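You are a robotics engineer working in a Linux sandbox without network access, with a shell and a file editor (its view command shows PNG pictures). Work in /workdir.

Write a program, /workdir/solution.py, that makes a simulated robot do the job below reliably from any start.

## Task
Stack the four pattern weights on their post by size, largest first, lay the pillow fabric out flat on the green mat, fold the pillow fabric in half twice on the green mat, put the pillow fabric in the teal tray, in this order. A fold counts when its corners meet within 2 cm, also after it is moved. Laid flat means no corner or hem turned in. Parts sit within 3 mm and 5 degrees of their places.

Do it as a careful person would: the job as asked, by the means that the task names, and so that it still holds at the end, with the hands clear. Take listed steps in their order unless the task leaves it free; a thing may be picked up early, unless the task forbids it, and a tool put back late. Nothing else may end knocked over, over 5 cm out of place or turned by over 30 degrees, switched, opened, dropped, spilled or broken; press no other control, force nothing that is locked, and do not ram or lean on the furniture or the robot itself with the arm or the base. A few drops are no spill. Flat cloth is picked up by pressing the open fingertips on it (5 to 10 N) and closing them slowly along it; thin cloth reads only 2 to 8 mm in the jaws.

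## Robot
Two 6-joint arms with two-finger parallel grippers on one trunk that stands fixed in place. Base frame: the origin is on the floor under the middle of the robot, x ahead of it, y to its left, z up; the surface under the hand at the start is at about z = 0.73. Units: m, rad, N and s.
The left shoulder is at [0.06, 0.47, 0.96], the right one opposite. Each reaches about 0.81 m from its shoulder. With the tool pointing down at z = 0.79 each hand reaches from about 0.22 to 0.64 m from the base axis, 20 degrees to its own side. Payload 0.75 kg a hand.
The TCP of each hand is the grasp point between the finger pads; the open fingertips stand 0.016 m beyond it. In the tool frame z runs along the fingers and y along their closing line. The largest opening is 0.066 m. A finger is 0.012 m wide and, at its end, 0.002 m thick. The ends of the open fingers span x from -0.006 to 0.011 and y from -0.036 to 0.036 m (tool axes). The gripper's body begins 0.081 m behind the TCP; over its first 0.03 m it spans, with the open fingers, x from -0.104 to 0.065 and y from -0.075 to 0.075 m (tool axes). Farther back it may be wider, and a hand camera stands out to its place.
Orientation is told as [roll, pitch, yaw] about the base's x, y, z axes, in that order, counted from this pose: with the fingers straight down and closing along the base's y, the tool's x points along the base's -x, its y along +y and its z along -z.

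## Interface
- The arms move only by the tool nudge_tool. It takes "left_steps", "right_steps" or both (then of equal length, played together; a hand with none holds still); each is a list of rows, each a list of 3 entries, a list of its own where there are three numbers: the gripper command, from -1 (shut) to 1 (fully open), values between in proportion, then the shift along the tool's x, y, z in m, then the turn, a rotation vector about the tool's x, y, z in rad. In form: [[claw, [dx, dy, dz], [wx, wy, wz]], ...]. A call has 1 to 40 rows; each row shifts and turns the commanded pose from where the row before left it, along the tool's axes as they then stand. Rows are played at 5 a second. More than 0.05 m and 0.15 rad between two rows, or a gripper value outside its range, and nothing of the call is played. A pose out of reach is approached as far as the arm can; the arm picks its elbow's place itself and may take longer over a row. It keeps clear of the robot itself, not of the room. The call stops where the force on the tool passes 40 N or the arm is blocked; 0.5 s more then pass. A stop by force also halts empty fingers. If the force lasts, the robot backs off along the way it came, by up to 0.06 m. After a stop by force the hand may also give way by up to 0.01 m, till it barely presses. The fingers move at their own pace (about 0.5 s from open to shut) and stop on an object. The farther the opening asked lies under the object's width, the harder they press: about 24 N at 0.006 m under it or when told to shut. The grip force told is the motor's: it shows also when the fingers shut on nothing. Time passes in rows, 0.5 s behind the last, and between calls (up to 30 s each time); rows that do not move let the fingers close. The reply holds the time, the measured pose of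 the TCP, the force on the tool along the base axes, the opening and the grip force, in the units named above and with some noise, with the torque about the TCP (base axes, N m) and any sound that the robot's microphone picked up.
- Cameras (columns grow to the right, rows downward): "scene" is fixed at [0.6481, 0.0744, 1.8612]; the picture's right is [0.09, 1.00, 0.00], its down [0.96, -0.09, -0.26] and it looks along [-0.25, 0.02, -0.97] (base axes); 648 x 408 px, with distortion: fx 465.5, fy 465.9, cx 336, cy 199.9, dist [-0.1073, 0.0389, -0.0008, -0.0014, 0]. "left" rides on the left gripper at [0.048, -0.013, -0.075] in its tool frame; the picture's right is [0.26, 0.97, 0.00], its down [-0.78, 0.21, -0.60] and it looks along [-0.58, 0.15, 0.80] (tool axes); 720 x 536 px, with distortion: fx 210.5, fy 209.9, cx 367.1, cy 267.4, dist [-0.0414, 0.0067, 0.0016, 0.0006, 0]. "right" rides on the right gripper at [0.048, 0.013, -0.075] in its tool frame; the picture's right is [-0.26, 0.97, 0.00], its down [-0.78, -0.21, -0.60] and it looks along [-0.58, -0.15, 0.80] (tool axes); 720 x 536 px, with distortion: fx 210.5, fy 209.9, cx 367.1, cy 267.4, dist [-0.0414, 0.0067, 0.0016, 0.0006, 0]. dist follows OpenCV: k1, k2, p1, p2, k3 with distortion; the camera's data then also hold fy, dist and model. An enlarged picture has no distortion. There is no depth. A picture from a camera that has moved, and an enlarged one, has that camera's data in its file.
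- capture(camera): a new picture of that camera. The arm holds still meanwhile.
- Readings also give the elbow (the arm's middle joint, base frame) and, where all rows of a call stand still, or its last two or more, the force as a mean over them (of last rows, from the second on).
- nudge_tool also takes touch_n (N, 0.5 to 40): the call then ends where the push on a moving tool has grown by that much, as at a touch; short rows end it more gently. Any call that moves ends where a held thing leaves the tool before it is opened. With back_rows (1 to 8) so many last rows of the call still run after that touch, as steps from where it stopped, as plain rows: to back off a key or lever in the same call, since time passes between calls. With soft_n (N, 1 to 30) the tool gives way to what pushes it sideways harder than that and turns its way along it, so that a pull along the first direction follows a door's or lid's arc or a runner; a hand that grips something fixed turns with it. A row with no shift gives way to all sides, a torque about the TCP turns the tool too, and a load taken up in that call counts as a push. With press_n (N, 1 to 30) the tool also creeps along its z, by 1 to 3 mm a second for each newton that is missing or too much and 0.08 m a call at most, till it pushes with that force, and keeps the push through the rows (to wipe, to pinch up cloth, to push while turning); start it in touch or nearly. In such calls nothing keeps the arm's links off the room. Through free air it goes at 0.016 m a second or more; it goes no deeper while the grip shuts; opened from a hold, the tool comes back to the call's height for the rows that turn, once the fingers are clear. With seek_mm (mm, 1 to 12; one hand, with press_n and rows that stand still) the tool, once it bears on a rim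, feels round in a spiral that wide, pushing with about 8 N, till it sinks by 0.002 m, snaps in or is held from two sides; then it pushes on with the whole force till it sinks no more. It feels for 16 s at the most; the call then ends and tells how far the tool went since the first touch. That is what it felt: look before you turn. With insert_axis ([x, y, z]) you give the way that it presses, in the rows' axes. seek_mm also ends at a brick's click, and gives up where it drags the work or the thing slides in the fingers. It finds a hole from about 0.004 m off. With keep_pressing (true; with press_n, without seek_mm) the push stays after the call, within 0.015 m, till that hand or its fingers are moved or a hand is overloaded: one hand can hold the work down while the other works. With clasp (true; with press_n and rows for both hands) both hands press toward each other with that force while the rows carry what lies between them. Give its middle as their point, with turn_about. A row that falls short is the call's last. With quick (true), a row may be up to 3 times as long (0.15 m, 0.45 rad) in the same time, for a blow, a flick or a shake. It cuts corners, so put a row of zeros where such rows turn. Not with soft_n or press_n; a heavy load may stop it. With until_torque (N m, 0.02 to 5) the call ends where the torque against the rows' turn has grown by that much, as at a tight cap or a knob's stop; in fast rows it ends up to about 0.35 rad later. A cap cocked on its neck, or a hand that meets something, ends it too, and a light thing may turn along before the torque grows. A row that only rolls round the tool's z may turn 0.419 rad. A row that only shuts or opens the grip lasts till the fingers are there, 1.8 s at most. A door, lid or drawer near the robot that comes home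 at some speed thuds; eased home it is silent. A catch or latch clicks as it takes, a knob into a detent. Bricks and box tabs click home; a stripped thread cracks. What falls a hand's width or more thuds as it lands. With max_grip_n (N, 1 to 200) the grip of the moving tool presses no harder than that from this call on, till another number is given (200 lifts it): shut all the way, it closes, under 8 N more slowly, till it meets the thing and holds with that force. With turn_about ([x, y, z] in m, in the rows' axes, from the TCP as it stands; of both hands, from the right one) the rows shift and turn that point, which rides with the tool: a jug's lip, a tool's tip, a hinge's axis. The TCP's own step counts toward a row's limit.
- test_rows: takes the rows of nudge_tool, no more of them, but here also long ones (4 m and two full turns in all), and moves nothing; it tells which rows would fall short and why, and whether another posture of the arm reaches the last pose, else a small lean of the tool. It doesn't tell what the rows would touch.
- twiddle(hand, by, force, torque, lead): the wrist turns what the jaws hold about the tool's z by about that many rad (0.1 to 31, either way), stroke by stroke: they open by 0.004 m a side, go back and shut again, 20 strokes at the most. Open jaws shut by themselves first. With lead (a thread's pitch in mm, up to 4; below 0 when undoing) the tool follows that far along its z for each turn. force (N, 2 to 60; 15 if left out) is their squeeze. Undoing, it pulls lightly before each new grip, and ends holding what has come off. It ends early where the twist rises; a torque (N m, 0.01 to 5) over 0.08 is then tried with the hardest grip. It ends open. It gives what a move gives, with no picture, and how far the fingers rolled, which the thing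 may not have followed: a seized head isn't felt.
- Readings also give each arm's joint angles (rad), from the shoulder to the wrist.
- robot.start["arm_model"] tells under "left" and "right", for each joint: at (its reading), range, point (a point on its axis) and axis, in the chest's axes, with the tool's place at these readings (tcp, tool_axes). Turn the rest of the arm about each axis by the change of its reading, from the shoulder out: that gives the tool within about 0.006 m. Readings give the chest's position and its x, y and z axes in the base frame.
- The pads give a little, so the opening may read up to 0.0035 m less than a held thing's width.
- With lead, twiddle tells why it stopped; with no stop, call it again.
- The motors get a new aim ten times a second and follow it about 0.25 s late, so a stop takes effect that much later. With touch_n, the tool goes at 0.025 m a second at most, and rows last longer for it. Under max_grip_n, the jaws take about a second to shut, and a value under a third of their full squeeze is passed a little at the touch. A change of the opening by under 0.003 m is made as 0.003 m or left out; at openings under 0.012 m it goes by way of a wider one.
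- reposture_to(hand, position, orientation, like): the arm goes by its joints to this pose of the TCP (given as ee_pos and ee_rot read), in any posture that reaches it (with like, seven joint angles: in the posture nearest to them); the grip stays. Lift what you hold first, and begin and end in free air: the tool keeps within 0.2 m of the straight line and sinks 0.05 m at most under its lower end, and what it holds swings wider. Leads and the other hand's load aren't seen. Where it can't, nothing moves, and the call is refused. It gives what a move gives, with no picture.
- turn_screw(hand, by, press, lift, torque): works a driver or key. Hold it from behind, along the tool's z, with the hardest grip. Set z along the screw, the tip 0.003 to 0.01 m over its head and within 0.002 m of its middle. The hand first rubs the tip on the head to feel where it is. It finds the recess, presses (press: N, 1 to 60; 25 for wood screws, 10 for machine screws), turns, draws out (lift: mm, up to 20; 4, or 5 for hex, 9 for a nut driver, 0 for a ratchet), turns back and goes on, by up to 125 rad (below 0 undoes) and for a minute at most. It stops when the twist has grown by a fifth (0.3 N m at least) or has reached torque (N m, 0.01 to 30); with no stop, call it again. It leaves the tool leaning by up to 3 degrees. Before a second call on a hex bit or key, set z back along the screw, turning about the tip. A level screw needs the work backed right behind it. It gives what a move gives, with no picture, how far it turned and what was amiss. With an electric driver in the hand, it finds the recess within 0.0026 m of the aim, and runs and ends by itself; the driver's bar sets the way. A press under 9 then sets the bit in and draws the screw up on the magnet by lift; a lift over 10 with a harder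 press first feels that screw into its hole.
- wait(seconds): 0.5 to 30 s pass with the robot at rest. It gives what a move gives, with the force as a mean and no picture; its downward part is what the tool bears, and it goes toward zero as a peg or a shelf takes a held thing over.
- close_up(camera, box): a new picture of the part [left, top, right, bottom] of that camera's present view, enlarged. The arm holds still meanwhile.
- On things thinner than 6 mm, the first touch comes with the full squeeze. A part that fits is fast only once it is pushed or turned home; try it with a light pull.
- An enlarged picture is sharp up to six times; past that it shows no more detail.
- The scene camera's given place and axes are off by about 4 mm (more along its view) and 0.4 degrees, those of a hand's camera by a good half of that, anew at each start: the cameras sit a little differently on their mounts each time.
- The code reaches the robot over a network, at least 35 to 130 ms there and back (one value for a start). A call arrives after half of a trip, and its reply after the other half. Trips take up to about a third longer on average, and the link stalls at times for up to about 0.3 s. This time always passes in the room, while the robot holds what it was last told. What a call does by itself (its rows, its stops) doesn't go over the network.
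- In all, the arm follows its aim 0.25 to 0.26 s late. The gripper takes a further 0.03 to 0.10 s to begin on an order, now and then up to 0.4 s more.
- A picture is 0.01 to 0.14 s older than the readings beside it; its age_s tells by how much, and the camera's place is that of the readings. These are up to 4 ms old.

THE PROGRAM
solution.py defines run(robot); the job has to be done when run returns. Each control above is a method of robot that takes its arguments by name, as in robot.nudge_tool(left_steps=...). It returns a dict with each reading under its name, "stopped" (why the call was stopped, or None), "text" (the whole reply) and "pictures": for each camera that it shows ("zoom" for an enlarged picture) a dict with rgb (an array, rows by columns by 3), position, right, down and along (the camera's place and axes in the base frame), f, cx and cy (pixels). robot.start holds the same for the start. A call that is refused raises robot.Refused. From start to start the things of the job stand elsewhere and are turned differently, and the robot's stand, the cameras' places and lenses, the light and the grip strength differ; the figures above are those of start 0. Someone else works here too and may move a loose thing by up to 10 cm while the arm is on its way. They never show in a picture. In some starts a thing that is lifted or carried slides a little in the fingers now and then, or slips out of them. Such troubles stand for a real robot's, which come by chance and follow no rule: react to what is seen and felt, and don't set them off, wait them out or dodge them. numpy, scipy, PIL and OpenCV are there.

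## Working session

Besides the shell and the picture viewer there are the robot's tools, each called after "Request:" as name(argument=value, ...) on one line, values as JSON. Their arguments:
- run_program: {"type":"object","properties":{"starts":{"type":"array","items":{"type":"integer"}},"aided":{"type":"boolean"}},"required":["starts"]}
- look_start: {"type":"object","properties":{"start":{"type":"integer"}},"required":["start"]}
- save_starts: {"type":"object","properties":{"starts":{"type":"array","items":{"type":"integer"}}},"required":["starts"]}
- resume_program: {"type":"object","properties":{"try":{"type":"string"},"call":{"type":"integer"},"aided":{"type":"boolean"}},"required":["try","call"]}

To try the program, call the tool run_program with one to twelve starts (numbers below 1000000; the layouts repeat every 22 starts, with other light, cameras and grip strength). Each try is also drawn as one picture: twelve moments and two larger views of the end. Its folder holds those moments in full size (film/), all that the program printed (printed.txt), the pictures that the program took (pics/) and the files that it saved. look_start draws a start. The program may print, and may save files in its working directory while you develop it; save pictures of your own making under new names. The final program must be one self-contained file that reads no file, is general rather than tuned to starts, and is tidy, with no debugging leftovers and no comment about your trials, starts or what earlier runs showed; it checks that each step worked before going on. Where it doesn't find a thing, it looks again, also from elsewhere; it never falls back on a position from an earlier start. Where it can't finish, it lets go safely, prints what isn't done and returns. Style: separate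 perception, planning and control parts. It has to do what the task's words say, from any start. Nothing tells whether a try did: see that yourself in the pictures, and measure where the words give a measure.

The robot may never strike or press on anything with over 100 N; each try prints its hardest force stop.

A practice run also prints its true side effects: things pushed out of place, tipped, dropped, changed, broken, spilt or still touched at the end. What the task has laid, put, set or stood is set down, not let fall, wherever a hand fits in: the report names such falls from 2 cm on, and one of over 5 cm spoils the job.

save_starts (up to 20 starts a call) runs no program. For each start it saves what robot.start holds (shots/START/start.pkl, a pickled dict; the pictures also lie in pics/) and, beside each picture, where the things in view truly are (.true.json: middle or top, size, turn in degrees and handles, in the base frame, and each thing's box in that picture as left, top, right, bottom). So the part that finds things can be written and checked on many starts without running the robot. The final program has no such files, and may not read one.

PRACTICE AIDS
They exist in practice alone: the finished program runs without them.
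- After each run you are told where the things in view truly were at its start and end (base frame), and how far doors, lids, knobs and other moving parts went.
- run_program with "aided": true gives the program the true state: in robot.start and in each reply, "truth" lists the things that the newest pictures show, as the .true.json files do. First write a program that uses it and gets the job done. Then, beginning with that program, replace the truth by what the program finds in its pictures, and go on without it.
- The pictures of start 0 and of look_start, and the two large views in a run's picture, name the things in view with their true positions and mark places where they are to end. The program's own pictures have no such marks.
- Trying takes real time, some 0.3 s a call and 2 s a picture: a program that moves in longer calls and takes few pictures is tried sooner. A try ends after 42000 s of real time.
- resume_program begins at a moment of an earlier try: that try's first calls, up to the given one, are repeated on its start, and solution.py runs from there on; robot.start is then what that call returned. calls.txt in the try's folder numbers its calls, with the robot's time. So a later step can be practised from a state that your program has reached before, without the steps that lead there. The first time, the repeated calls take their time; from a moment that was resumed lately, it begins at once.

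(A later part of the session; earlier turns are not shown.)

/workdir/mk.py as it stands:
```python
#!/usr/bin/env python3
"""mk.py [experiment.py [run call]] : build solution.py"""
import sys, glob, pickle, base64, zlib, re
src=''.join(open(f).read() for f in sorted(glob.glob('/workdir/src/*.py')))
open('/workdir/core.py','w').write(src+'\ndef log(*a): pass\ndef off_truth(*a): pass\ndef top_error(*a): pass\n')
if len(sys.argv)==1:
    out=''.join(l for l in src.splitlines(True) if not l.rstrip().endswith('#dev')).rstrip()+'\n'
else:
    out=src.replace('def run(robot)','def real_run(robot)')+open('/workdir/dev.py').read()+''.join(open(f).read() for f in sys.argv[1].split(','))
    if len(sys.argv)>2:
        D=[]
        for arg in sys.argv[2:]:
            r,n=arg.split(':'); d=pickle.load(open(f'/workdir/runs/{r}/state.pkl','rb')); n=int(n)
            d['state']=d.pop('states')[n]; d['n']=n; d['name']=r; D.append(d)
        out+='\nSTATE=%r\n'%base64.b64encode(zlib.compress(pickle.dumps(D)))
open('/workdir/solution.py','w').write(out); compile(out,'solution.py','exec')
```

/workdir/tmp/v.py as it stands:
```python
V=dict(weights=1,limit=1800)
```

```bash
cd /workdir; cat tmp/tr.py; python3 tmp/tr.py 150 151 152 153 154; cat e38.py; cat v.sh
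```

```text
import sys,re; sys.path.insert(0,'/workdir')
from ld import *
ss=lambda v:'['+','.join(f'{x:3.0f}' for x in np.ravel(v))+']'
for r in sum((runs(p+'_*') for p in sys.argv[1:]),[]):
    L=open(f'runs/{r}/log.txt').read().splitlines(); num=lambda l:int(l[1:].split()[0])
    F=[num(l) for l in L if re.search(r'NOTE in -?\d',l)]
    if not F: continue
    V=pickle.load(open(f'runs/{r}/views.pkl','rb')); T=lambda n:[v for v in V if v['n']<=n][-1]['truth']['pillow fabric']
    last=-99
    for n in F:
        if n-last<20: last=n; continue
        last=n
        p=[l for l in L if 'PINCHED' in l and num(l)<n][-1]; g=[num(l) for l in L if 'NOTE gap' in l and num(l)<num(p)]
        if not g: continue
        side=[l.split()[4] for l in L if re.search('NOTE (right|left) 0',l) and num(l)<n][-1]
        f0=max(num(l) for l in L if 'NOTE near' in l and num(l)<n); tries=sum('PINCHED' in l and g0<num(l)<n for g0 in [min(num(l) for l in L if 'NOTE gap' in l and num(l)>f0)] for l in L)
        C0=1000*np.array(T(f0)['own_corners']); k=np.argsort(C0[:,0]); c0,c3=sorted(k[:2],key=lambda i:C0[i,0]); c1,c2=sorted(k[2:],key=lambda i:abs(i-c0)==2)
        out=[]
        for m in (g[-1],num(p)+1,n):
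            f=T(m); C=1000*np.array(f['own_corners']); d=1000*np.array(f['centre'][:2])-C[:,:2].mean(0); a=heading(bearing(d)-SIDE[side]*0.62); R=np.array([a,-SIDE[side]*leftward(a)])
            out.append('0'+ss(R@(C[c0]-C[c2])[:2])+'3'+ss(R@(C[c3]-C[c2])[:2])+'1'+ss(R@(C[c1]-C[c2])[:2]))
        print(r[:3],r.split('start')[1],g[-1],side[0],tries,p.split()[-1],*out,sep=' ')
150 45 253 r 1 0.0037 0[  2,  7]3[  3, -1]1[  8, -2] 0[  2,  7]3[  3, -1]1[  8, -2] 0[  8,  9]3[ 10,  1]1[  2, -3]
150 47 265 r 1 0.0037 0[  6,  4]3[  6,  1]1[  7, -5] 0[  6,  5]3[  5,  2]1[  6, -4] 0[ 10,  7]3[ 11,  5]1[  6, -5]
150 49 285 r 1 0.0036 0[  8,  7]3[  5, -2]1[  8, -6] 0[  7,  7]3[  4, -1]1[  8, -6] 0[ 12,  6]3[ 10, -2]1[  5, -5]
150 51 222 r 1 0.0052 0[ 10, -7]3[ 10, -8]1[ 10, -5] 0[ 20,  4]3[ 10, -7]1[ 10, -4] 0[ 44, 24]3[ 20, -1]1[  5, -6]
150 54 269 r 2 0.0034 0[  0, -7]3[ -4, -6]1[  9, -7] 0[ 16, -4]3[  7, -7]1[  9, -6] 0[ 22, -2]3[ 16, -5]1[  2, -8]
150 56 271 r 1 0.0042 0[  4,  3]3[  5,  6]1[  7, -7] 0[  4,  3]3[  5,  5]1[  8, -8] 0[ 10,  8]3[  8,  5]1[  4, -7]
152 69 505 r 1 0.004 0[ 10, -0]3[  4, -3]1[  9, -5] 0[  9, -1]3[  3, -3]1[  9, -6] 0[ 14,  2]3[  7, -1]1[  4, -6]
152 75 315 r 1 0.0039 0[ -5, -9]3[ -5, -8]1[  8, -6] 0[ -3, -9]3[ -4, -8]1[  8, -6] 0[  4, -6]3[  4, -7]1[  8, -5]
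152 78 423 r 2 0.0034 0[  1, 16]3[ 11, 17]1[ 10, -4] 0[  4, 18]3[ 11, 19]1[ 11, -3] 0[ 12, 20]3[ 15, 19]1[  1, -5]
152 79 312 r 1 0.0038 0[  0,  8]3[  3,  6]1[ 11, -5] 0[  2,  9]3[  2,  6]1[ 11, -5] 0[  4, 10]3[  6,  6]1[ 10, -5]
154 91 323 r 1 0.0035 0[-11, -8]3[ -7, -0]1[  5, -6] 0[ -8, -6]3[ -6, -1]1[  6, -6] 0[  2,  0]3[ -1, -0]1[  3, -4]
154 92 330 r 1 0.0045 0[  6,  8]3[ 11,  9]1[ 13, -3] 0[  6,  9]3[ 10,  8]1[ 13, -3] 0[ 15, 18]3[ 15, 16]1[  6, -5]
154 92 1030 l 1 0.0045 0[ 10,  5]3[  7, -2]1[ 11,  3] 0[ 11,  4]3[  7, -3]1[ 12,  2] 0[  8,  4]3[  5, -2]1[  4,  0]
154 94 369 r 2 0.0038 0[ -2, -4]3[ -2, -3]1[  9, -5] 0[ -3, -1]3[ -2, -2]1[  9, -4] 0[  8,  7]3[  9,  4]1[  8, -2]
154 95 327 r 1 0.004 0[163,-32]3[ 14,  4]1[  9, -9] 0[163,-29]3[ 15,  5]1[ 10, -8] 0[  9,  9]3[  7,  7]1[  5, -5]
154 96 558 r 4 0.0044 0[  6,  7]3[  7,  6]1[  2,-23] 0[ 14, 12]3[  6,  7]1[  1,-22] 0[ 30, 19]3[ 24, 16]1[ -1,-24]
154 99 372 r 2 0.004 0[  5,  7]3[  4,  6]1[  9, -7] 0[ 14, 12]3[ 12, 10]1[ 10, -6] 0[ 30, 24]3[ 31, 23]1[  3, -5]
154 174 367 r 2 0.0041 0[  5,  7]3[  3,  3]1[  7, -4] 0[ 13,  8]3[ 11,  6]1[  7, -4] 0[ 26, 17]3[ 26, 15]1[  2, -5]
def main(robot):
    rig=Rig(robot); table=Table(calibrate(rig)); KEEP.update(limit=V.get('limit',300),again=V.get('again',0),seed=V.get('seed',0)); CHOICES.update(V.get('choices',{})); P.update(V.get('P',{}))
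    try:
        if V.get('weights'):
            stack_weights(rig,table); Q=np.array(Spy.truth['weight post']['centre'])
            log('NOTE W',[ss(1000*(np.array(Spy.truth[n+' pattern weight']['centre'])-[*Q[:2],0.73])) for n in ('large','medium','small','tiny')])
        put_fabric_away(rig,table,[]); log('NOTE DONE',round(Spy.t))
    except StepFailed as e: log('NOTE FAILED',e)
#!/bin/bash
# v.sh experiment 'variant' run:call...
e=$1; echo "V=$2" > tmp/v.py; shift; shift; ./mk.py $e,tmp/v.py "$@"
```

```bash
cd /workdir; cat dev.py; sed -n 58,72p src/40_fabric_plan.py; cat src/00_head.py | sed -n 1,70p
```

```text
# ---------------------------------------------------------------- development hooks
import pickle, time, base64, zlib, traceback
np.set_printoptions(precision=4, suppress=True, linewidth=220)
_LOG = open('log.txt', 'w'); _VIEWS = []; _T0 = time.time()
def log(*a): print(f'[{Spy.n} {Spy.t:.0f}s {time.time()-_T0:.0f}r]', *a, file=_LOG, flush=True)
class Spy:
    n = 0; t = 0.; truth = {}; rig = None; states = {}
    def __init__(s, robot): s._r = robot; s.start = robot.start; s.Refused = robot.Refused; Spy.truth = {t['name']: t for t in robot.start.get('truth', [])}
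    def __getattr__(s, name):
        def call(**kw):
            Spy.n += 1
            r = getattr(s._r, name)(**kw); Spy.t = r.get('t', Spy.t)
            Spy.truth.update({t['name']: t for t in r.get('truth', [])})
            extra = [l for l in r['text'].split('\n') if not l.startswith(('t:', 'left_', 'right_', 'chest', 'left joints', 'right joints', 'taken', 'stops so far')) and 'of its own' not in l]
            if extra: log('   >>', name, extra)
            if Spy.rig is not None:
                d = {k: v for k, v in Spy.rig.__dict__.items() if k in ('command', 'aim', 'lead', 'jaws', 'reading', 'adrift')}
                if 't' in r: d['reading'] = r
                d['reading'] = {k: v for k, v in d['reading'].items() if k not in ('pictures', 'truth', 'text', 'arm_model')}
                d['command'] = {h: tuple(p) for h, p in d['command'].items()}
                Spy.states[Spy.n] = pickle.dumps(d)
            return r
        return call
def _spy_view(name):
    plain = getattr(Rig, name)
    def f(self, *a, **k):
        v = plain(self, *a, **k)
        _VIEWS.append(dict(n=Spy.n, kind=name, hand=a[0] if a and isinstance(a[0], str) else None, pose=tuple(v.pose), focal=v.focal, centre=v.centre, distortion=v.distortion,
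                           png=cv2.imencode('.jpg', v.rgb, [cv2.IMWRITE_JPEG_QUALITY, 96, cv2.IMWRITE_JPEG_SAMPLING_FACTOR, cv2.IMWRITE_JPEG_SAMPLING_FACTOR_444])[1], tips={h: tuple(self.tip(h)) for h in HANDS}, opening={h: self.opening(h) for h in HANDS}, truth=dict(Spy.truth)))
        return v
    setattr(Rig, name, f)
_spy_view('hand_view'); _spy_view('scene_view')
_plain_init = Rig.__init__
def _init(self, robot): _plain_init(self, robot); Spy.rig = self
Rig.__init__ = _init
def where(rig, *hands):
    for h in hands or HANDS:
        t, g = rig.tip(h), rig.goal(h)
        log('  ', h, t.point, 'err', (1000 * (t.point - g.point)).round(1), np.degrees(turn_vector(t.axes @ g.axes.T)).round(1), 'F', rig.reading[h + '_wrist_force'], 'o', rig.opening(h), 'q', rig.angles(h).round(2))
def fab():
    f = Spy.truth.get('pillow fabric')
    if f: log('   fabric', f['own_corners'], 'open', f['lies_open'], 'top', f['top_z'], {k: v for k, v in f.items() if k not in ('name', 'corners', 'own_corners', 'lies_open', 'top_z', 'centre')}); return np.array(f['own_corners'])
def off_truth(name, p):
    name = {0.058: 'large', 0.05: 'medium', 0.042: 'small', 0.034: 'tiny'}[name] + ' pattern weight' if not isinstance(name, str) else {'basket': 'remnant basket', 'weight tray': 'pattern weight tray'}.get(name, name)
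    if name in Spy.truth and 'off' in KEEP: return 'off', (1000 * (p - KEEP['off'][:2] - Spy.truth[name]['centre'][:2])).round(1).tolist(), Spy.truth[name]['centre'][2]
KEEP = {}
def restore(robot):
    D = pickle.loads(zlib.decompress(base64.b64decode(STATE)))
    key = lambda r: np.r_[r['t'], r['left_ee_pos'], r['right_ee_pos']]
    d = min(D, key=lambda d: np.abs(key(pickle.loads(d['state'])['reading']) - key(robot.start)).sum()); Spy.which = D.index(d) if 0 else [x is d for x in D].index(True)
    log('resumed', d['name'], d['n'], key(pickle.loads(d['state'])['reading']) - key(robot.start))
    real = robot.start; robot.start = d['start']
    for p in robot.start['pictures'].values(): p['rgb'] = np.zeros(p['rgb'], np.uint8)
    rig = Rig(robot); rig.__dict__.update(pickle.loads(d['state'])); rig.command = {h: Pose(*p) for h, p in rig.command.items()}
    for h in HANDS: rig.arms[h].errors = d['errors'][h]
    rig.gains = d.get('gains', rig.gains)
    rig.scene.pose = Pose(*d['scene']); Spy.n = d['n']; KEEP.update(d['keep'])
    return rig, Rectangle(*KEEP['mat'])
def run(robot):
    spy = Spy(robot)
    try: main(spy)
    except BaseException: log(traceback.format_exc()); print(traceback.format_exc()[-600:])
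    rig = Spy.rig; st = dict(spy.start); st['pictures'] = {c: {**p, 'rgb': p['rgb'].shape} for c, p in st['pictures'].items()}
    pickle.dump(dict(start=st, states=Spy.states, errors={h: rig.arms[h].errors for h in HANDS}, scene=tuple(rig.scene.pose), gains=rig.gains, keep=KEEP), open('state.pkl', 'wb'))
    pickle.dump(_VIEWS, open('views.pkl', 'wb')); log('end')
FOCALS=[465,328,323,335,377,316,358,452,301,287,336,358,420,373,321,294,409,330,454,510,494,323]
def variant(rig, starts):
    return int(np.argmin([abs(FOCALS[s] + 0.5 - rig.scene.focal[0]) for s in starts]))
def true_obstacles():
    out = []; off = KEEP['off'][:2]
    for name, size, h in (('teal tray', None, 0.04), ('remnant basket', None, 0.06), ('pattern weight tray', None, 0.012), ('weight post', 0.088, 0.012), ('weight post', 0.05, 0.084)):
        t = Spy.truth.get(name)
        if t: out.append(Obstacle(Rectangle.around(Rectangle(np.array(t['centre'][:2]) + off, np.array([size, size] if size else t['size'][:2]), 0 if size else np.radians(t['yaw'])).corners), h))
        else: log('no truth of', name)
    return out
def gaps():
    if not Spy.truth: return
    C = np.array(Spy.truth['pillow fabric']['own_corners']); D = 1000 * length(C[:, None] - C[None]); log('   GAPS', [int(D[a, b]) for a, b in ((0, 1), (1, 2), (2, 3), (3, 0), (0, 2), (1, 3))])

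def held_corners(rig):
    if not Spy.truth: return ''
    C=np.array(Spy.truth['pillow fabric']['own_corners'])+KEEP['off']
    return ' '.join(f"{h[0]}{np.argmin(d)}:{1000*d.min():.0f}" for h in HANDS for d in [length(C-rig.tip(h).point)])
def tip_error(rig,h,tip):
    if not Spy.truth: return tip
    C=np.array(Spy.truth['pillow fabric']['own_corners'])+KEEP['off']; k=np.argmin(C[:,2]); top=rig.tip(OTHER[h]).point
    return str((1000*(top[2]-C[:,2])).round().astype(int).tolist()).replace(' ','')+('None' if tip is None else str((1000*(tip-C[k])@turn(bearing(rig.arms[h].outward(top))*UP)).round().astype(int).tolist()).replace(' ',''))
def which_corner(tip):
    if not Spy.truth: return ''
    d=length(TC()-tip.place); return f'c{np.argmin(d)}:{1000*d.min():.0f}'
def TC(): return np.array(Spy.truth['pillow fabric']['own_corners'])[:,:2]+KEEP['off'][:2]
def cg(tag=''):
    if not Spy.truth: return
    C=np.array(Spy.truth['pillow fabric']['own_corners']); C=1000*(C-[0,0,.73]); D=length(C[:,None]-C[None])
    if D.max()>200: out=pairs()
    else: out=[int(D.max())]+(C-[*C[:,:2].mean(0),0]).round().astype(int).tolist()
    log('NOTE',tag+str(out).replace(' ',''))
def mark():
    if Spy.truth: C=np.array(Spy.truth['pillow fabric']['own_corners']); k=sorted(np.argsort(C[:,2])[:2],key=lambda i:C[i,1]); KEEP['mark']=(k,C[k,:2])
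def moved():
    if Spy.truth: k,B=KEEP['mark']; log('NOTE mv'+str((1000*(np.array(Spy.truth['pillow fabric']['own_corners'])[k,:2]-B)).round().astype(int).tolist()).replace(' ',''))
def top_error(place):
    if not Spy.truth: return ''
    C=np.array(Spy.truth['pillow fabric']['own_corners'])+KEEP['off']; k=np.argmax(C[:,2]-(length(C[:,:2]-place)>0.06))
    return str((1000*(place-C[k,:2])).round().astype(int).tolist()).replace(' ','')
def resumed(robot):
    rig,mat=restore(robot); table=Table(mat); view=rig.scene_view()
    for name,t in (('teal tray','teal tray'),('basket','remnant basket'),('weight tray','pattern weight tray')):
        table.see_vessel(view,name,np.array(Spy.truth[t]['centre'][:2]) if t in Spy.truth else np.array([.65,.33]),0.1)
    survey(rig,table); return rig,table
def polar(tag):
    f=Spy.truth['pillow fabric']; C=1000*np.array(f['own_corners']); m=C[:,:2].mean(0); r=unit(m-1000*np.array(f['centre'][:2]))
    P=(C[:,:2]-m)@np.array([r,leftward(r)]).T; s=lambda v:str(v.round().astype(int).tolist()).replace(' ','')
    log('NOTE',tag,int(length(C[:,None]-C[None]).max()),'r'+s(P[:,0]),'t'+s(P[:,1]),'z'+s(C[:,2]-730))
def modes(tag):
    if not Spy.truth: return
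    f=Spy.truth['pillow fabric']; C=1000*np.array(f['own_corners']); m=C[:,:2].mean(0); r=unit(m-1000*np.array(f['centre'][:2]))
    P=(C[:,:2]-m)@np.array([r,leftward(r)*KEEP.get('tsign',1)]).T; s=lambda v:str(v.round().astype(int).tolist()).replace(' ','')
    M=np.array([[1,-1,-1,1],[-1,-1,1,1],[1,-1,1,-1]])/2   # half c0c3 - c1c2, inner - outer, skew
    log('NOTE',tag,int(length(C[:,None]-C[None]).max()),'r'+s(M@P[:,0])+'t'+s(M@P[:,1])+'z%d'%(C[:,2].max()-730))
def TC3(): return 1000*np.array(Spy.truth['pillow fabric']['own_corners'])
def ss(v): return str(np.round(v).astype(int).tolist()).replace(' ','')
def pairs(): C=TC3(); return ss(C[0]-C[1])+ss(C[3]-C[2])
P=dict(b1=0.002,t1=0.,bl=0.002,br=0.002,inset=0.025,lean=0.5,swing=0)
CHOICES={}
def draw(rig):
    rng=KEEP.setdefault('rng',np.random.default_rng(int(rig.scene.focal[0]*100)+KEEP.get('seed',0)))
    for k,v in CHOICES.items(): P[k]=v[rng.integers(len(v))]
    log('NOTE P',' '.join(f'{k}={P[k]}' for k in CHOICES))
def swing_test(rig,fold):
    g={h:rig.goal(h) for h in HANDS}
    if P['swing'] and fold is FIRST_FOLD and g['left'].point[2]>0.85:
        cg('pre'); rig.move({h:[raised(shifted(g[h],[d,0]),0.02) for d in [0,-0.092]*4] for h in HANDS},speed=0.24,rest=4); rig.move(g,speed=0.1,rest=3)
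def true_slant():
    if not Spy.truth: return ''
    d=TC()[1]-TC()[3]; return np.sign(d[0]*d[1])
def halves():
    C=TC3(); j=int(np.argsort(length(C-C[0]))[1]); KEEP['H']=np.array([1 if i in (0,j) else -1 for i in range(4)]); KEEP['L']=np.array([1 if i in (0,4-j) else -1 for i in range(4)])
    KEEP['L']*=1 if KEEP['L']@C[:,2]>0 else -1
def md(tag,r):
    """modes along r (from the crease to the ends) and t (from the first crease to the hems): half, outer-inner, skew"""
    C=TC3(); r=unit(np.array(r,float)); t=leftward(r); t=t*np.sign(t@(C[:,:2].mean(0)-1000*np.array(Spy.truth['pillow fabric']['centre'][:2])))
    H=KEEP['H']*(1 if KEEP['H']@C[:,2]>0 else -1); M=np.array([H,KEEP['L'],[1,-1,1,-1]])/2
    log('NOTE',tag,int(length(C[:,None]-C[None]).max()),'r'+ss(M@C[:,:2]@r)+'t'+ss(M@C[:,:2]@t)+'z'+ss(C[:,2]-730))
def two(tag):
    if not Spy.truth: return
    C=TC3(); j=np.argsort(length(C-C[0]))[1]; k,l=[i for i in (1,2,3) if i!=j]; log('NOTE',tag,f'0-{j}'+ss(C[0]-C[j])+f'{k}-{l}'+ss(C[k]-C[l]))

def relate():
    if not Spy.truth: return
    C=TC3(); k=np.argsort(C[:,0]); mv=sorted(k[:2],key=lambda i:C[i,2]); low=mv[0]; st=sorted(k[2:],key=lambda i:abs(i-low)==2)
    KEEP['rel']=[(st[1],st[0]),(mv[1],st[0]),(mv[0],st[0])]; log('NOTE near',ss(C[mv[0]]-C[mv[1]]))
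def shot(rig,h):
    if not Spy.truth: return
    rig.hand_view(h); C=TC3(); log('NOTE',*[ss(C[a]-C[b]) for a,b in KEEP['rel'][1:]])

def note_gap(corner,Q):
    loc=lambda q:1000*np.r_[corner.axes@(q[:2]-Q[1,:2]),q[2]-TABLE_Z]; wide=lambda C:round(1000*length(C[:,None]-C[None]).max())
    if Spy.truth: C=TC3()/1000+KEEP['off']; log('NOTE gap',wide(Q),ss(loc(Q[0])),'true',wide(C),ss([loc(c) for c in C]))
    else: log('NOTE gap',wide(Q),ss([loc(c) for c in Q]))
    ahead, way = seen.box.axes.T
    return plan_pinch(arm, table, seen.rim_toward(way) + (0.005 - width / 2) * way, ahead, width, 0.0)[0]


def plan_tray_entry(tray, side):
    """The poses through which the hand draws the packet over the tray's nearer end wall and onto its floor.

    Its open side, which is given, keeps away from the side wall. The fingers end up leaning, so that they clear
    the far wall and the held end falls outward."""
    ahead = tray.axes[:, 0]
    return [Pose(above(tray.place((-0.01 * SIDE[side], past - tray.size[1] / 2)), height), turn(lean * np.r_[ahead, 0]) @ hand_axes(ahead))
            for past, height, lean in ((-0.05, 0.09, 0.0), (0.04, 0.1, 0.0), (0.15, 0.09, 0.2), (0.205, 0.03, 0.35), (0.207, 0.013, 0.35))]


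def plan_heap_grip(arms, table, seen, tried):
"""Stack the pattern weights on their post, then spread, fold and put away the pillow fabric.

Parts, in order: geometry, perception (pictures to places), planning (places to
hand poses), control (hand poses to robot calls) and the job that ties them up.

All places are told in the base frame as pinned to the cutting mat: its inch grid
is the target against which the scene camera and both arms are calibrated.
"""
import re
from collections import namedtuple
from itertools import product

import cv2
import numpy as np
from scipy import ndimage
from scipy.interpolate import interp1d
from scipy.optimize import least_squares, minimize
from scipy.spatial.transform import Rotation

STEPS = ("stack the weights on their post", "lay the fabric out flat", "fold it in half twice", "put it in the teal tray")
FABRIC_ROUNDS = 24
PATIENCE = 4800.0  # the time after which no further round is begun
HANDS = ("left", "right")
OTHER = {"left": "right", "right": "left"}
SIDE = {"left": 1.0, "right": -1.0}
TABLE_Z = 0.73
GRID_PITCH = 0.0254
MAT_SIZE = np.array([0.42, 0.52])
MAT_WARMTH = -0.22  # the logarithm of its red over its blue, in white light
FULL_OPENING = 0.066
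FINGERTIP = np.array([0.003, 0.0, 0.0155])  # from the TCP, in tool axes
FABRIC_SIZE = np.array([0.31, 0.435])
STRIP_SIZE = FABRIC_SIZE * [0.5, 1]  # folded once
PACKET_SIZE = FABRIC_SIZE / 2  # folded twice
CORNERS_MEET = 0.0185  # the 2 cm that a fold may be off, less what measuring it may miss
LOWEST_CORNER = np.array([0.008, 0.005])  # the first fold hides it so far inside the next one, along and across
WEIGHT_DIAMETERS = (0.058, 0.050, 0.042, 0.034)
WEIGHT_THICKNESS = 0.014
WEIGHT_HOLE = 0.011
WEIGHT_UNDER_TIPS = 0.0025  # how far a held weight stands out below the fingertips
POST_BASE_DIAMETER = 0.09
POST_BASE_HEIGHT = 0.012
POST_HEIGHT = 0.084
TRAVEL_HEIGHT = 0.125
PINCH_PUSH = 4.5
FABRIC_GRIP = 0.002  # the opening that holds the fabric without creasing it for good
AIR_GRIP = 0.0008  # the opening that holds a single corner
STROKING_JAWS = 0.006
PLEAT_WIDTH = 0.048  # how much of a hem a pinch gathers
HEM_SPAN = 0.35  # between two hands that hold a long hem taut by its gathered ends
TOOL_DOWN = np.diag([-1.0, 1.0, -1.0])
UP = np.array([0.0, 0.0, 1.0])


class StepFailed(Exception):
    """A step of the job cannot be completed."""


class Mishap(StepFailed):
    """The fabric has not gone as meant, and has to be taken up afresh."""


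# ======================================================================== geometry

Pose = namedtuple("Pose", "point axes")


def turn(vector):
    """Rotation matrix of a rotation vector."""
    return cv2.Rodrigues(np.asarray(vector, float))[0]
```

```bash
cd /workdir; cat tmp/cyc.py; python3 tmp/cyc.py 150 151 152 153 154 | cut -c1-200
```

```text
import sys,re; sys.path.insert(0,'/workdir')
from ld import *
# cyc.py NNN... : table of unfurl cycles
rows=[]
for r in sum((runs(p+'_*') for p in sys.argv[1:]),[]):
    L=open(f'runs/{r}/log.txt').read().splitlines(); num=lambda l:int(l[1:].split()[0]); flats=0; cyc=0
    for i,l in enumerate(L):
        if 'NOTE FLAT' in l: flats+=1
        m=re.search(r'NOTE (\d+) l(\d):(\d+) r(\d):(\d+) ([lr]) (None|c(\d):(\d+))',l)
        if not m: continue
        cyc+=1; nxt=next((x for x in L[i+1:] if 'NOTE dis' in x or 'NOTE tip' in x or 'MISHAP' in x),'')
        d=re.search(r'dis (\d+) c(\d):(\d+) c(\d):(\d+)',nxt); after=next((x for x in L[L.index(nxt)+1:] if 'NOTE' in x),'') if d else ''
        spread=bool(d) and not ('NOTE tip' in after or 'no long hem' in after or 'FAILED' in after or 'hangs free' in after)
        rows.append((r,num(l),flats,cyc,int(m[1]),int(m[2]),int(m[3]),int(m[4]),int(m[5]),m[6],None if m[7]=='None' else (int(m[8]),int(m[9])),spread,d and int(d[1])))
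pickle.dump(rows,open('tmp/cyc.pkl','wb'))
from collections import Counter
for name,sel in (('first cycle',lambda x:x[3]==1),('first round, later cycles',lambda x:x[3]>1 and x[2]==0),('later rounds',lambda x:x[2]>0)):
    R=[x for x in rows if sel(x)]; C=Counter()
    for x in R:
        diag=max(x[6],x[8])<50 and abs(x[5]-x[7])==2; keeper=(x[5],x[6]) if x[9]=='l' else (x[7],x[8])
        k='None' if x[10] is None else 'nocorner' if x[10][1]>20 else 'long' if {keeper[0],x[10][0]} in ({0,1},{2,3}) else 'other'
        C[('diag' if diag else 'any', 'keeperbad' if keeper[1]>50 else k, 'SPREAD' if x[11] else '-')]+=1
    print(name,len(R),sum(x[11] for x in R)); [print('   ',k,v) for k,v in sorted(C.items())]
first cycle 47 37
    ('any', 'None', '-') 4
    ('any', 'long', '-') 1
    ('any', 'long', 'SPREAD') 31
    ('any', 'nocorner', '-') 5
    ('any', 'nocorner', 'SPREAD') 6
first round, later cycles 44 12
    ('any', 'None', '-') 4
    ('any', 'keeperbad', '-') 4
    ('any', 'keeperbad', 'SPREAD') 1
    ('any', 'long', '-') 2
    ('any', 'nocorner', '-') 1
    ('diag', 'None', '-') 9
    ('diag', 'long', '-') 10
    ('diag', 'long', 'SPREAD') 10
    ('diag', 'nocorner', '-') 1
    ('diag', 'nocorner', 'SPREAD') 1
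    ('diag', 'other', '-') 1
later rounds 132 32
    ('any', 'None', '-') 22
    ('any', 'keeperbad', '-') 12
    ('any', 'long', '-') 3
    ('any', 'long', 'SPREAD') 3
    ('any', 'nocorner', '-') 12
    ('any', 'nocorner', 'SPREAD') 2
    ('any', 'other', '-') 5
    ('diag', 'None', '-') 23
    ('diag', 'long', '-') 14
    ('diag', 'long', 'SPREAD') 24
    ('diag', 'nocorner', '-') 9
    ('diag', 'nocorner', 'SPREAD') 3
```

```bash
cd /workdir; cat tmp/f2.py; python3 tmp/f2.py 150 152 154 2>&1 | cut -c1-190
```

```text
import sys,re; sys.path.insert(0,'/workdir')
from ld import *
ss=lambda v:'['+','.join(f'{x:3.0f}' for x in v)+']'
for r in sum((runs(p+'_*') for p in sys.argv[1:]),[]):
    L=open(f'runs/{r}/log.txt').read().splitlines()
    if not any('NOTE end' in l for l in L): continue
    V=views(r); off=state(r)['keep']['off']; num=lambda l:int(l[1:].split()[0])
    C=lambda v:1000*(np.array(v.truth['pillow fabric']['own_corners'])+off)
    for l in L:
        if 'NOTE near' not in l: continue
        n=num(l); e=next((num(x) for x in L if 'NOTE end' in x and n<num(x)<n+60),None)
        if e is None: continue
        C0=C([v for v in V if v.n<=n][-1]); k=np.argsort(C0[:,0]); mv=sorted(k[:2],key=lambda i:C0[i,0]); c0,c3=mv; c1,c2=sorted(k[2:],key=lambda i:abs(i-c0)==2)
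        pv=[v for v in V if n<v.n<e and v.hand]; sh=[v for v in V if e<v.n<e+8 and v.hand][:3]
        if len(sh)<3: continue
        h=sh[0].hand; a=unit(np.r_[(C0[c2]-C0[c3])[:2],0]); R=np.array([a,-SIDE[h]*np.r_[leftward(a[:2]),0],UP])
        g=[v for v in pv if v.hand==h][-1]; T=lambda v,hh=h:1000*v.tips[hh].point; F=C(sh[2]); S=C(sh[0])
        print(r[:3],r.split('start')[1],n,h[0],len(pv),'o',round(1e4*g.opening[h]),round(1e4*pv[-1].opening[OTHER[h]]),'pre3',ss(R@(C0[c3]-T(g)))[:8],'0',ss(R@(C0[c0]-T(g)))[:8],'held3',ss(R@(C(g)[c3]-T(g))),'0',ss(R@(C(g)[c0]-T(g))),'hand',ss(R@(T(sh[0])-S[c2])),'3',ss(R@(S[c3]-T(sh[0]))),'end3',ss(R@(F[c3]-F[c2])),'0',ss(R@(F[c0]-F[c2])),'1',ss(R@(F[c1]-F[c2]))[:8])
150 46 151 r 3 o 24 33 pre3 [-37,-15 0 [-44,-12 held3 [  1, -3, 29] 0 [ -0,-11, -2] hand [-65,  7, 19] 3 [  7, -3, 28] end3 [  1,  1,  1] 0 [-46,-13, 19] 1 [-11,  6
150 47 178 r 2 o 27 37 pre3 [-37,-15 0 [-47,-11 held3 [ -3,  1, 30] 0 [ -1,-10, -1] hand [-62, 12, 13] 3 [  6,  1, 29] end3 [ -7,  8,  0] 0 [-30,  5, 12] 1 [ -5,  5
150 49 204 r 3 o 26 38 pre3 [-28,-16 0 [-43,-17 held3 [ -3,  2, 28] 0 [  1,-12, -3] hand [-61, 11, 19] 3 [  8,  1, 29] end3 [ -7,  3, 12] 0 [-26,-11, 13] 1 [ -8,  5
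150 50 174 r 2 o 23 43 pre3 [-31,-17 0 [-41,-11 held3 [ -0, -9, 27] 0 [ -1,-13, -2] hand [-61, 17, 15] 3 [  8, -9, 24] end3 [-20,  5,  4] 0 [-42,  2, 16] 1 [ -7,  7
150 51 137 r 2 o 25 38 pre3 [-41,-10 0 [-50, -7 held3 [ -3, -4, 30] 0 [ -1, -8, -2] hand [-59, 19, 20] 3 [ 11, -5, 28] end3 [-11, 10,  1] 0 [-31, 13, 19] 1 [ -9,  6
150 52 226 r 2 o 27 48 pre3 [-34,-20 0 [-42,-18 held3 [  0, -5,  9] 0 [  1,-14, -2] hand [-69, 22, 20] 3 [  2, -3,  9] end3 [ -2, 16, 13] 0 [-30,  8, 20] 1 [-11,  3
150 55 155 r 2 o 24 24 pre3 [-39,-13 0 [-45,-14 held3 [  0,  4,  8] 0 [  1, -8, -2] hand [-57, 19, 20] 3 [  2,  4,  8] end3 [-19, 40, 14] 0 [-16, 30, 24] 1 [ -8,  6
150 56 198 r 2 o 25 23 pre3 [-37,-21 0 [-48,-14 held3 [  1, -8, 32] 0 [ -1, -8,  8] hand [-55, 21, 18] 3 [ 10,-10, 29] end3 [ -5, -3,  0] 0 [-18,  3, 22] 1 [ -7,  8
152 69 388 r 2 o 25 40 pre3 [-36,-13 0 [-47,-12 held3 [ -8, 14, 18] 0 [ -1, -5, 18] hand [-58, 20, 19] 3 [ -1, 14, 20] end3 [ -4, 11, 10] 0 [-20,  5, 18] 1 [ -8,  6
152 70 349 l 2 o 39 35 pre3 [-39,-17 0 [-50,-18 held3 [ -3, -5, 18] 0 [ -3,-18, -2] hand [-57, 19, 16] 3 [  3, -5, 18] end3 [-94,  5, 20] 0 [-83, -2,  3] 1 [-34, 12
152 75 242 r 2 o 24 48 pre3 [-39,-14 0 [-48,-11 held3 [ -1, -1, 32] 0 [ -1,-13, -1] hand [-59, 18, 21] 3 [  9, -1, 29] end3 [  6,  9,  3] 0 [-16,  6, 17] 1 [ -9,  5
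152 77 253 r 4 o 29 23 pre3 [-35, -9 0 [-51, -8 held3 [  1,-11, 26] 0 [ -1,-12, -2] hand [-53, 21, 19] 3 [  8,-12, 24] end3 [-18,  3,  2] 0 [-16,  9, 19] 1 [-18,-10
152 78 286 r 2 o 27 24 pre3 [-35,-19 0 [-47,-15 held3 [ -0, -5,  8] 0 [-12, -3,-10] hand [-56, 20, 19] 3 [  1, -6,  7] end3 [-17,  4, 10] 0 [ -7,  4, 12] 1 [-11,  4
152 79 242 r 2 o 23 40 pre3 [-35,-13 0 [-47,-11 held3 [ -2, -8, 29] 0 [ -1,-11, -1] hand [-58, 21, 20] 3 [  9, -9, 27] end3 [  1, -0,  2] 0 [-27,  6, 24] 1 [-11,  4
152 80 418 l 3 o 24 24 pre3 [-33,-28 0 [-50,-18 held3 [ -1, -5, 39] 0 [  1,-14,  0] hand [-58, 16, 19] 3 [ 13, -8, 37] end3 [ -7,-10,  0] 0 [-32, -4, 27] 1 [-19, -8
154 91 249 r 2 o 25 45 pre3 [-40,-22 0 [-50,-18 held3 [ -2, -7, 27] 0 [ -0,-15, -1] hand [-62, 22, 19] 3 [  7, -6, 27] end3 [  6,  4,  0] 0 [-30,  7, 17] 1 [ -9,  5
154 92 244 r 2 o 25 42 pre3 [-37,-17 0 [-44,-12 held3 [  0, -8,  3] 0 [ -2, -8, 13] hand [-61, 15, 20] 3 [  1, -7,  3] end3 [-21,  2, 15] 0 [-34, -5, 12] 1 [-12,  2
154 92 541 r 2 o 22 34 pre3 [-36,-19 0 [-43,-15 held3 [ -1, -6, 24] 0 [  1, -4, -4] hand [-60, 12, 19] 3 [  7, -8, 22] end3 [-13,  4,  8] 0 [-28, 10, 21] 1 [-28, 15
154 92 926 l 2 o 25 34 pre3 [-33,-13 0 [-45,-15 held3 [  2,-10, 26] 0 [  1, -9, -2] hand [-59,  7, 18] 3 [  8,-13, 23] end3 [ -7,  3,  3] 0 [-24, -5, 20] 1 [-10, -3
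154 93 389 l 2 o 24 31 pre3 [-37,-19 0 [-49,-21 held3 [  1, -8, 29] 0 [  0,-12, -1] hand [-68,  6, 21] 3 [ 11, -8, 25] end3 [ -2,  5,  1] 0 [-25, -5, 17] 1 [-14,  0
154 93 1249 l 2 o 26 36 pre3 [-33,-25 0 [-46,-21 held3 [  1,-15, 31] 0 [ -0,-13, -1] hand [-59, 19, 15] 3 [ 10,-14, 27] end3 [-22,  2,  0] 0 [-47,  8, 29] 1 [ -7,  2
154 94 263 r 2 o 22 38 pre3 [-39,-13 0 [-48,-10 held3 [ -3,  2, 31] 0 [ -1,-10, -1] hand [-59, 15, 12] 3 [  9,  2, 29] end3 [  6,  6, -1] 0 [-17,  5, 14] 1 [-11,  5
154 95 261 r 3 o 24 24 pre3 [-38,-10 0 [-47,-12 held3 [ -2,-12, 13] 0 [-38,  4, -5] hand [-54, 13, 19] 3 [  3,-13, 12] end3 [-10, -1, 11] 0 [-157, 56, 16] 1 [ -9, 10
154 96 307 r 4 o 44 22 pre3 [-40,-18 0 [-45,-13 held3 [ -3,-15,  4] 0 [ -1,-13, -1] hand [-55, 19, 20] 3 [ -3,-16,  6] end3 [-17, -6,  9] 0 [-29, -2, 12] 1 [ -4, 19
154 96 982 l 2 o 33 44 pre3 [-22,-13 0 [-45,-16 held3 [  2,-16, 31] 0 [ -1,-17,  6] hand [-60, 14, 19] 3 [ 12,-13, 30] end3 [-11, -2,  2] 0 [-31, -6, 15] 1 [ -7,  1
154 98 886 l 4 o 32 44 pre3 [-22,-19 0 [-33,-17 held3 [  3, -9, 33] 0 [  1,-14,  1] hand [-67, -1, -1] 3 [ 14, -9, 33] end3 [-78, -2, 35] 0 [-95,-16,  5] 1 [-29, 20
154 99 266 r 2 o 29 32 pre3 [-38,-17 0 [-44,-14 held3 [  1,-16, 12] 0 [  1,-17,  3] hand [-59, 13, 19] 3 [  4,-16, 11] end3 [ -7, -4,  9] 0 [-28, -8, 14] 1 [-10,  5
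154 168 232 r 2 o 27 37 pre3 [-38,-18 0 [-49,-14 held3 [ -3, -3, 30] 0 [ -1, -9, -2] hand [-56, 19, 20] 3 [  7, -4, 29] end3 [-117, 16,  9] 0 [-122, 13,  3] 1 [ -9,  7
154 168 497 l 2 o 22 46 pre3 [-41,-16 0 [-46,-12 held3 [ -1, -7, 16] 0 [ -1,-10,  4] hand [-63, 18, 21] 3 [  5, -7, 14] end3 [ -5,  7, 11] 0 [-26,  3,  9] 1 [ -5,  3
154 171 1173 r 2 o 24 48 pre3 [-25,-12 0 [-42,-17 held3 [  1, -6, 31] 0 [ -1,  2, 15] hand [-60, 12, 18] 3 [ 10, -7, 29] end3 [-17, -0,  4] 0 [-26,  1, 17] 1 [-43, 30
154 174 233 r 2 o 27 35 pre3 [-38,-14 0 [-46, -9 held3 [ -3, -4, 32] 0 [ -2,-12, -3] hand [-59, 15, 22] 3 [ 10, -6, 29] end3 [  3,  1,  2] 0 [-32, -3, 21] 1 [ -9,  5
154 174 528 r 2 o 24 35 pre3 [-30,-20 0 [-45,-12 held3 [ -2,-15, 27] 0 [ -1,-11, -2] hand [-54, 15,  7] 3 [  6,-18, 25] end3 [-15, -4,  7] 0 [-48, -4,  9] 1 [-25, 26
```

```bash
cd /workdir; grep -E "NOTE (FLAT|MISHAP|FAILED|DONE)|force on the tool" runs/154_start98/log.txt runs/154_start171/log.txt runs/154_start166/log.txt | cut -c1-260; n=$(grep -n "force on the tool" runs/154_start98/log.txt | head -1 | cut -d: -f1); sed -n "$((n-14)),$((n+3))p" runs/154_start98/log.txt | cut -c1-230
```

```text
runs/154_start98/log.txt:[224 269s 514r] NOTE FLAT 269 -1.0
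runs/154_start98/log.txt:[257 330s 630r]    >> nudge_tool ['stopped in row 6 (right hand): the force on the tool passed its limit at 42 N (the readings are from after the stop); the commanded pose is now the measured one']
runs/154_start98/log.txt:[257 330s 630r] STOP stopped in row 6 (right hand): the force on the tool passed its limit at 42 N (the readings are from after the stop); the commanded pose is now the measured one
runs/154_start98/log.txt:[270 344s 671r]    >> nudge_tool ['stopped in row 7 (right hand): the force on the tool passed its limit at 40 N (the readings are from after the stop); the commanded pose is now the measured one']
runs/154_start98/log.txt:[270 344s 671r] STOP stopped in row 7 (right hand): the force on the tool passed its limit at 40 N (the readings are from after the stop); the commanded pose is now the measured one
runs/154_start98/log.txt:[283 357s 719r]    >> nudge_tool ['stopped in row 8 (right hand): the force on the tool passed its limit at 43 N (the readings are from after the stop); the commanded pose is now the measured one']
runs/154_start98/log.txt:[283 357s 719r] STOP stopped in row 8 (right hand): the force on the tool passed its limit at 43 N (the readings are from after the stop); the commanded pose is now the measured one
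runs/154_start98/log.txt:[288 362s 739r]    >> nudge_tool ['stopped in row 1 (right hand): the force on the tool passed its limit at 50 N (the readings are from after the stop); the commanded pose is now the measured one']
runs/154_start98/log.txt:[288 362s 739r] STOP stopped in row 1 (right hand): the force on the tool passed its limit at 50 N (the readings are from after the stop); the commanded pose is now the measured one
runs/154_start98/log.txt:[296 371s 768r]    >> nudge_tool ['stopped in row 7 (right hand): the force on the tool passed its limit at 41 N (the readings are from after the stop); the commanded pose is now the measured one']
runs/154_start98/log.txt:[296 371s 768r] STOP stopped in row 7 (right hand): the force on the tool passed its limit at 41 N (the readings are from after the stop); the commanded pose is now the measured one
runs/154_start98/log.txt:[303 378s 803r] NOTE MISHAP the jaws get no clean hold of all layers
runs/154_start98/log.txt:[421 558s 1347r] NOTE FLAT 558 -1.0
runs/154_start98/log.txt:[440 588s 1436r] NOTE MISHAP the fabric's corners do not meet
runs/154_start98/log.txt:[613 826s 2101r] NOTE MISHAP no corner of the fabric hangs free
runs/154_start98/log.txt:[853 1174s 2915r] NOTE FLAT 1174 1.0
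runs/154_start98/log.txt:[890 1235s 3047r]    >> nudge_tool ['stopped in row 6 (right hand): the force on the tool passed its limit at 42 N (the readings are from after the stop); the commanded pose is now the measured one']
runs/154_start98/log.txt:[890 1235s 3047r] STOP stopped in row 6 (right hand): the force on the tool passed its limit at 42 N (the readings are from after the stop); the commanded pose is now the measured one
runs/154_start98/log.txt:[939 1302s 3203r] NOTE MISHAP the packet's corners do not lie open on each other
runs/154_start98/log.txt:[1148 1616s 4125r] NOTE MISHAP the fabric shows no long hem
runs/154_start98/log.txt:[1305 1848s 4672r] NOTE FAILED time
runs/154_start171/log.txt:[321 425s 1033r] NOTE MISHAP the fabric shows no long hem
runs/154_start171/log.txt:[617 854s 2334r] NOTE MISHAP the fabric shows no long hem
runs/154_start171/log.txt:[793 1106s 2864r] NOTE MISHAP no corner of the fabric hangs free
runs/154_start171/log.txt:[1140 1597s 4038r] NOTE FLAT 1597 -1.0
runs/154_start171/log.txt:[1274 1797s 4400r] NOTE MISHAP the fabric's corners do not meet
runs/154_start171/log.txt:[1286 1812s 4436r] NOTE FAILED time
runs/154_start166/log.txt:[688 917s 1985r] NOTE MISHAP the fabric does not lie flat
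runs/154_start166/log.txt:[1192 1646s 3585r] NOTE MISHAP the fabric shows no long hem
runs/154_start166/log.txt:[1297 1807s 4097r] NOTE FAILED time
[247 313s 609r]    left [0.5929 0.0057 0.7376] err [6.9 0.4 9.9] [-0.7 -1.3 -0.1] F [-5.6, 4.8, 10.7] o 0.0053 q [ 0.71  1.08  1.02  0.01  0.23 -0.83]
[247 313s 609r]    right [0.3654 0.0125 0.7344] err [7.  1.4 8. ] [ 0.9 -0.7 -0.5] F [-3.2, -6.0, 10.1] o 0.0059 q [ 0.99  0.91  1.21 -0.01  0.75  1.04]
[249 315s 613r] NOTE right 0-3[-9,4,-3]1-2[-11,5,-1]
[251 318s 615r] post [ 0.5714 -0.2901] 0.73 ('off', [-1.6, -1.1], 0.772)
[251 318s 615r] teal tray [0.3971 0.3651] 0.83 ('off', [0.1, -1.9], 0.75)
[251 318s 616r] basket [0.6543 0.3925] 0.63 ('off', [-0.7, -2.5], 0.76)
[251 318s 616r] weight tray [ 0.405 -0.378] 0.75 ('off', [-2.0, 0.0], 0.736)
[253 318s 618r]    fabric [[0.281, -0.039, 0.735], [0.717, -0.045, 0.731], [0.728, -0.05, 0.732], [0.29, -0.043, 0.738]] open 0.52 top 0.746 {}
[253 318s 618r]    seen 0.0713 Rectangle(middle=array([0.4949, 0.0081]), size=array([0.4498, 0.177 ]), yaw=np.float64(-0.02079382863328419))
[253 318s 618r] NOTE FOLD[-436,6,4][-438,7,6]
[253 318s 618r] NOTE size [22,15] 1.057
[254 325s 621r] NOTE near [-9,4,-3]
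[256 328s 623r]    left [0.3055 0.0747 0.7336] err [ 1.3 -2.8  4.7] [-0.6 -0.2  0.2] F [-1.2, 1.6, 12.2] o 0.054 q [0.93 0.58 1.91 0.38 0.36 2.1 ]
[256 328s 623r]    right [ 0.2887 -0.05    0.7331] err [-0.8  2.   4.9] [ 0.3 -0.5  0.6] F [-2.0, -2.3, 7.3] o 0.054 q [ 0.99  0.65  1.81  0.54  0.38 -1.03]
[257 330s 630r]    >> nudge_tool ['stopped in row 6 (right hand): the force on the tool passed its limit at 42 N (the readings are from after the stop); the commanded pose is now the measured one']
[257 330s 630r] STOP stopped in row 6 (right hand): the force on the tool passed its limit at 42 N (the readings are from after the stop); the commanded pose is now the measured one
[258 331s 637r] PINCHED left 0.0046
[259 331s 638r] PINCHED right 0.0027
```

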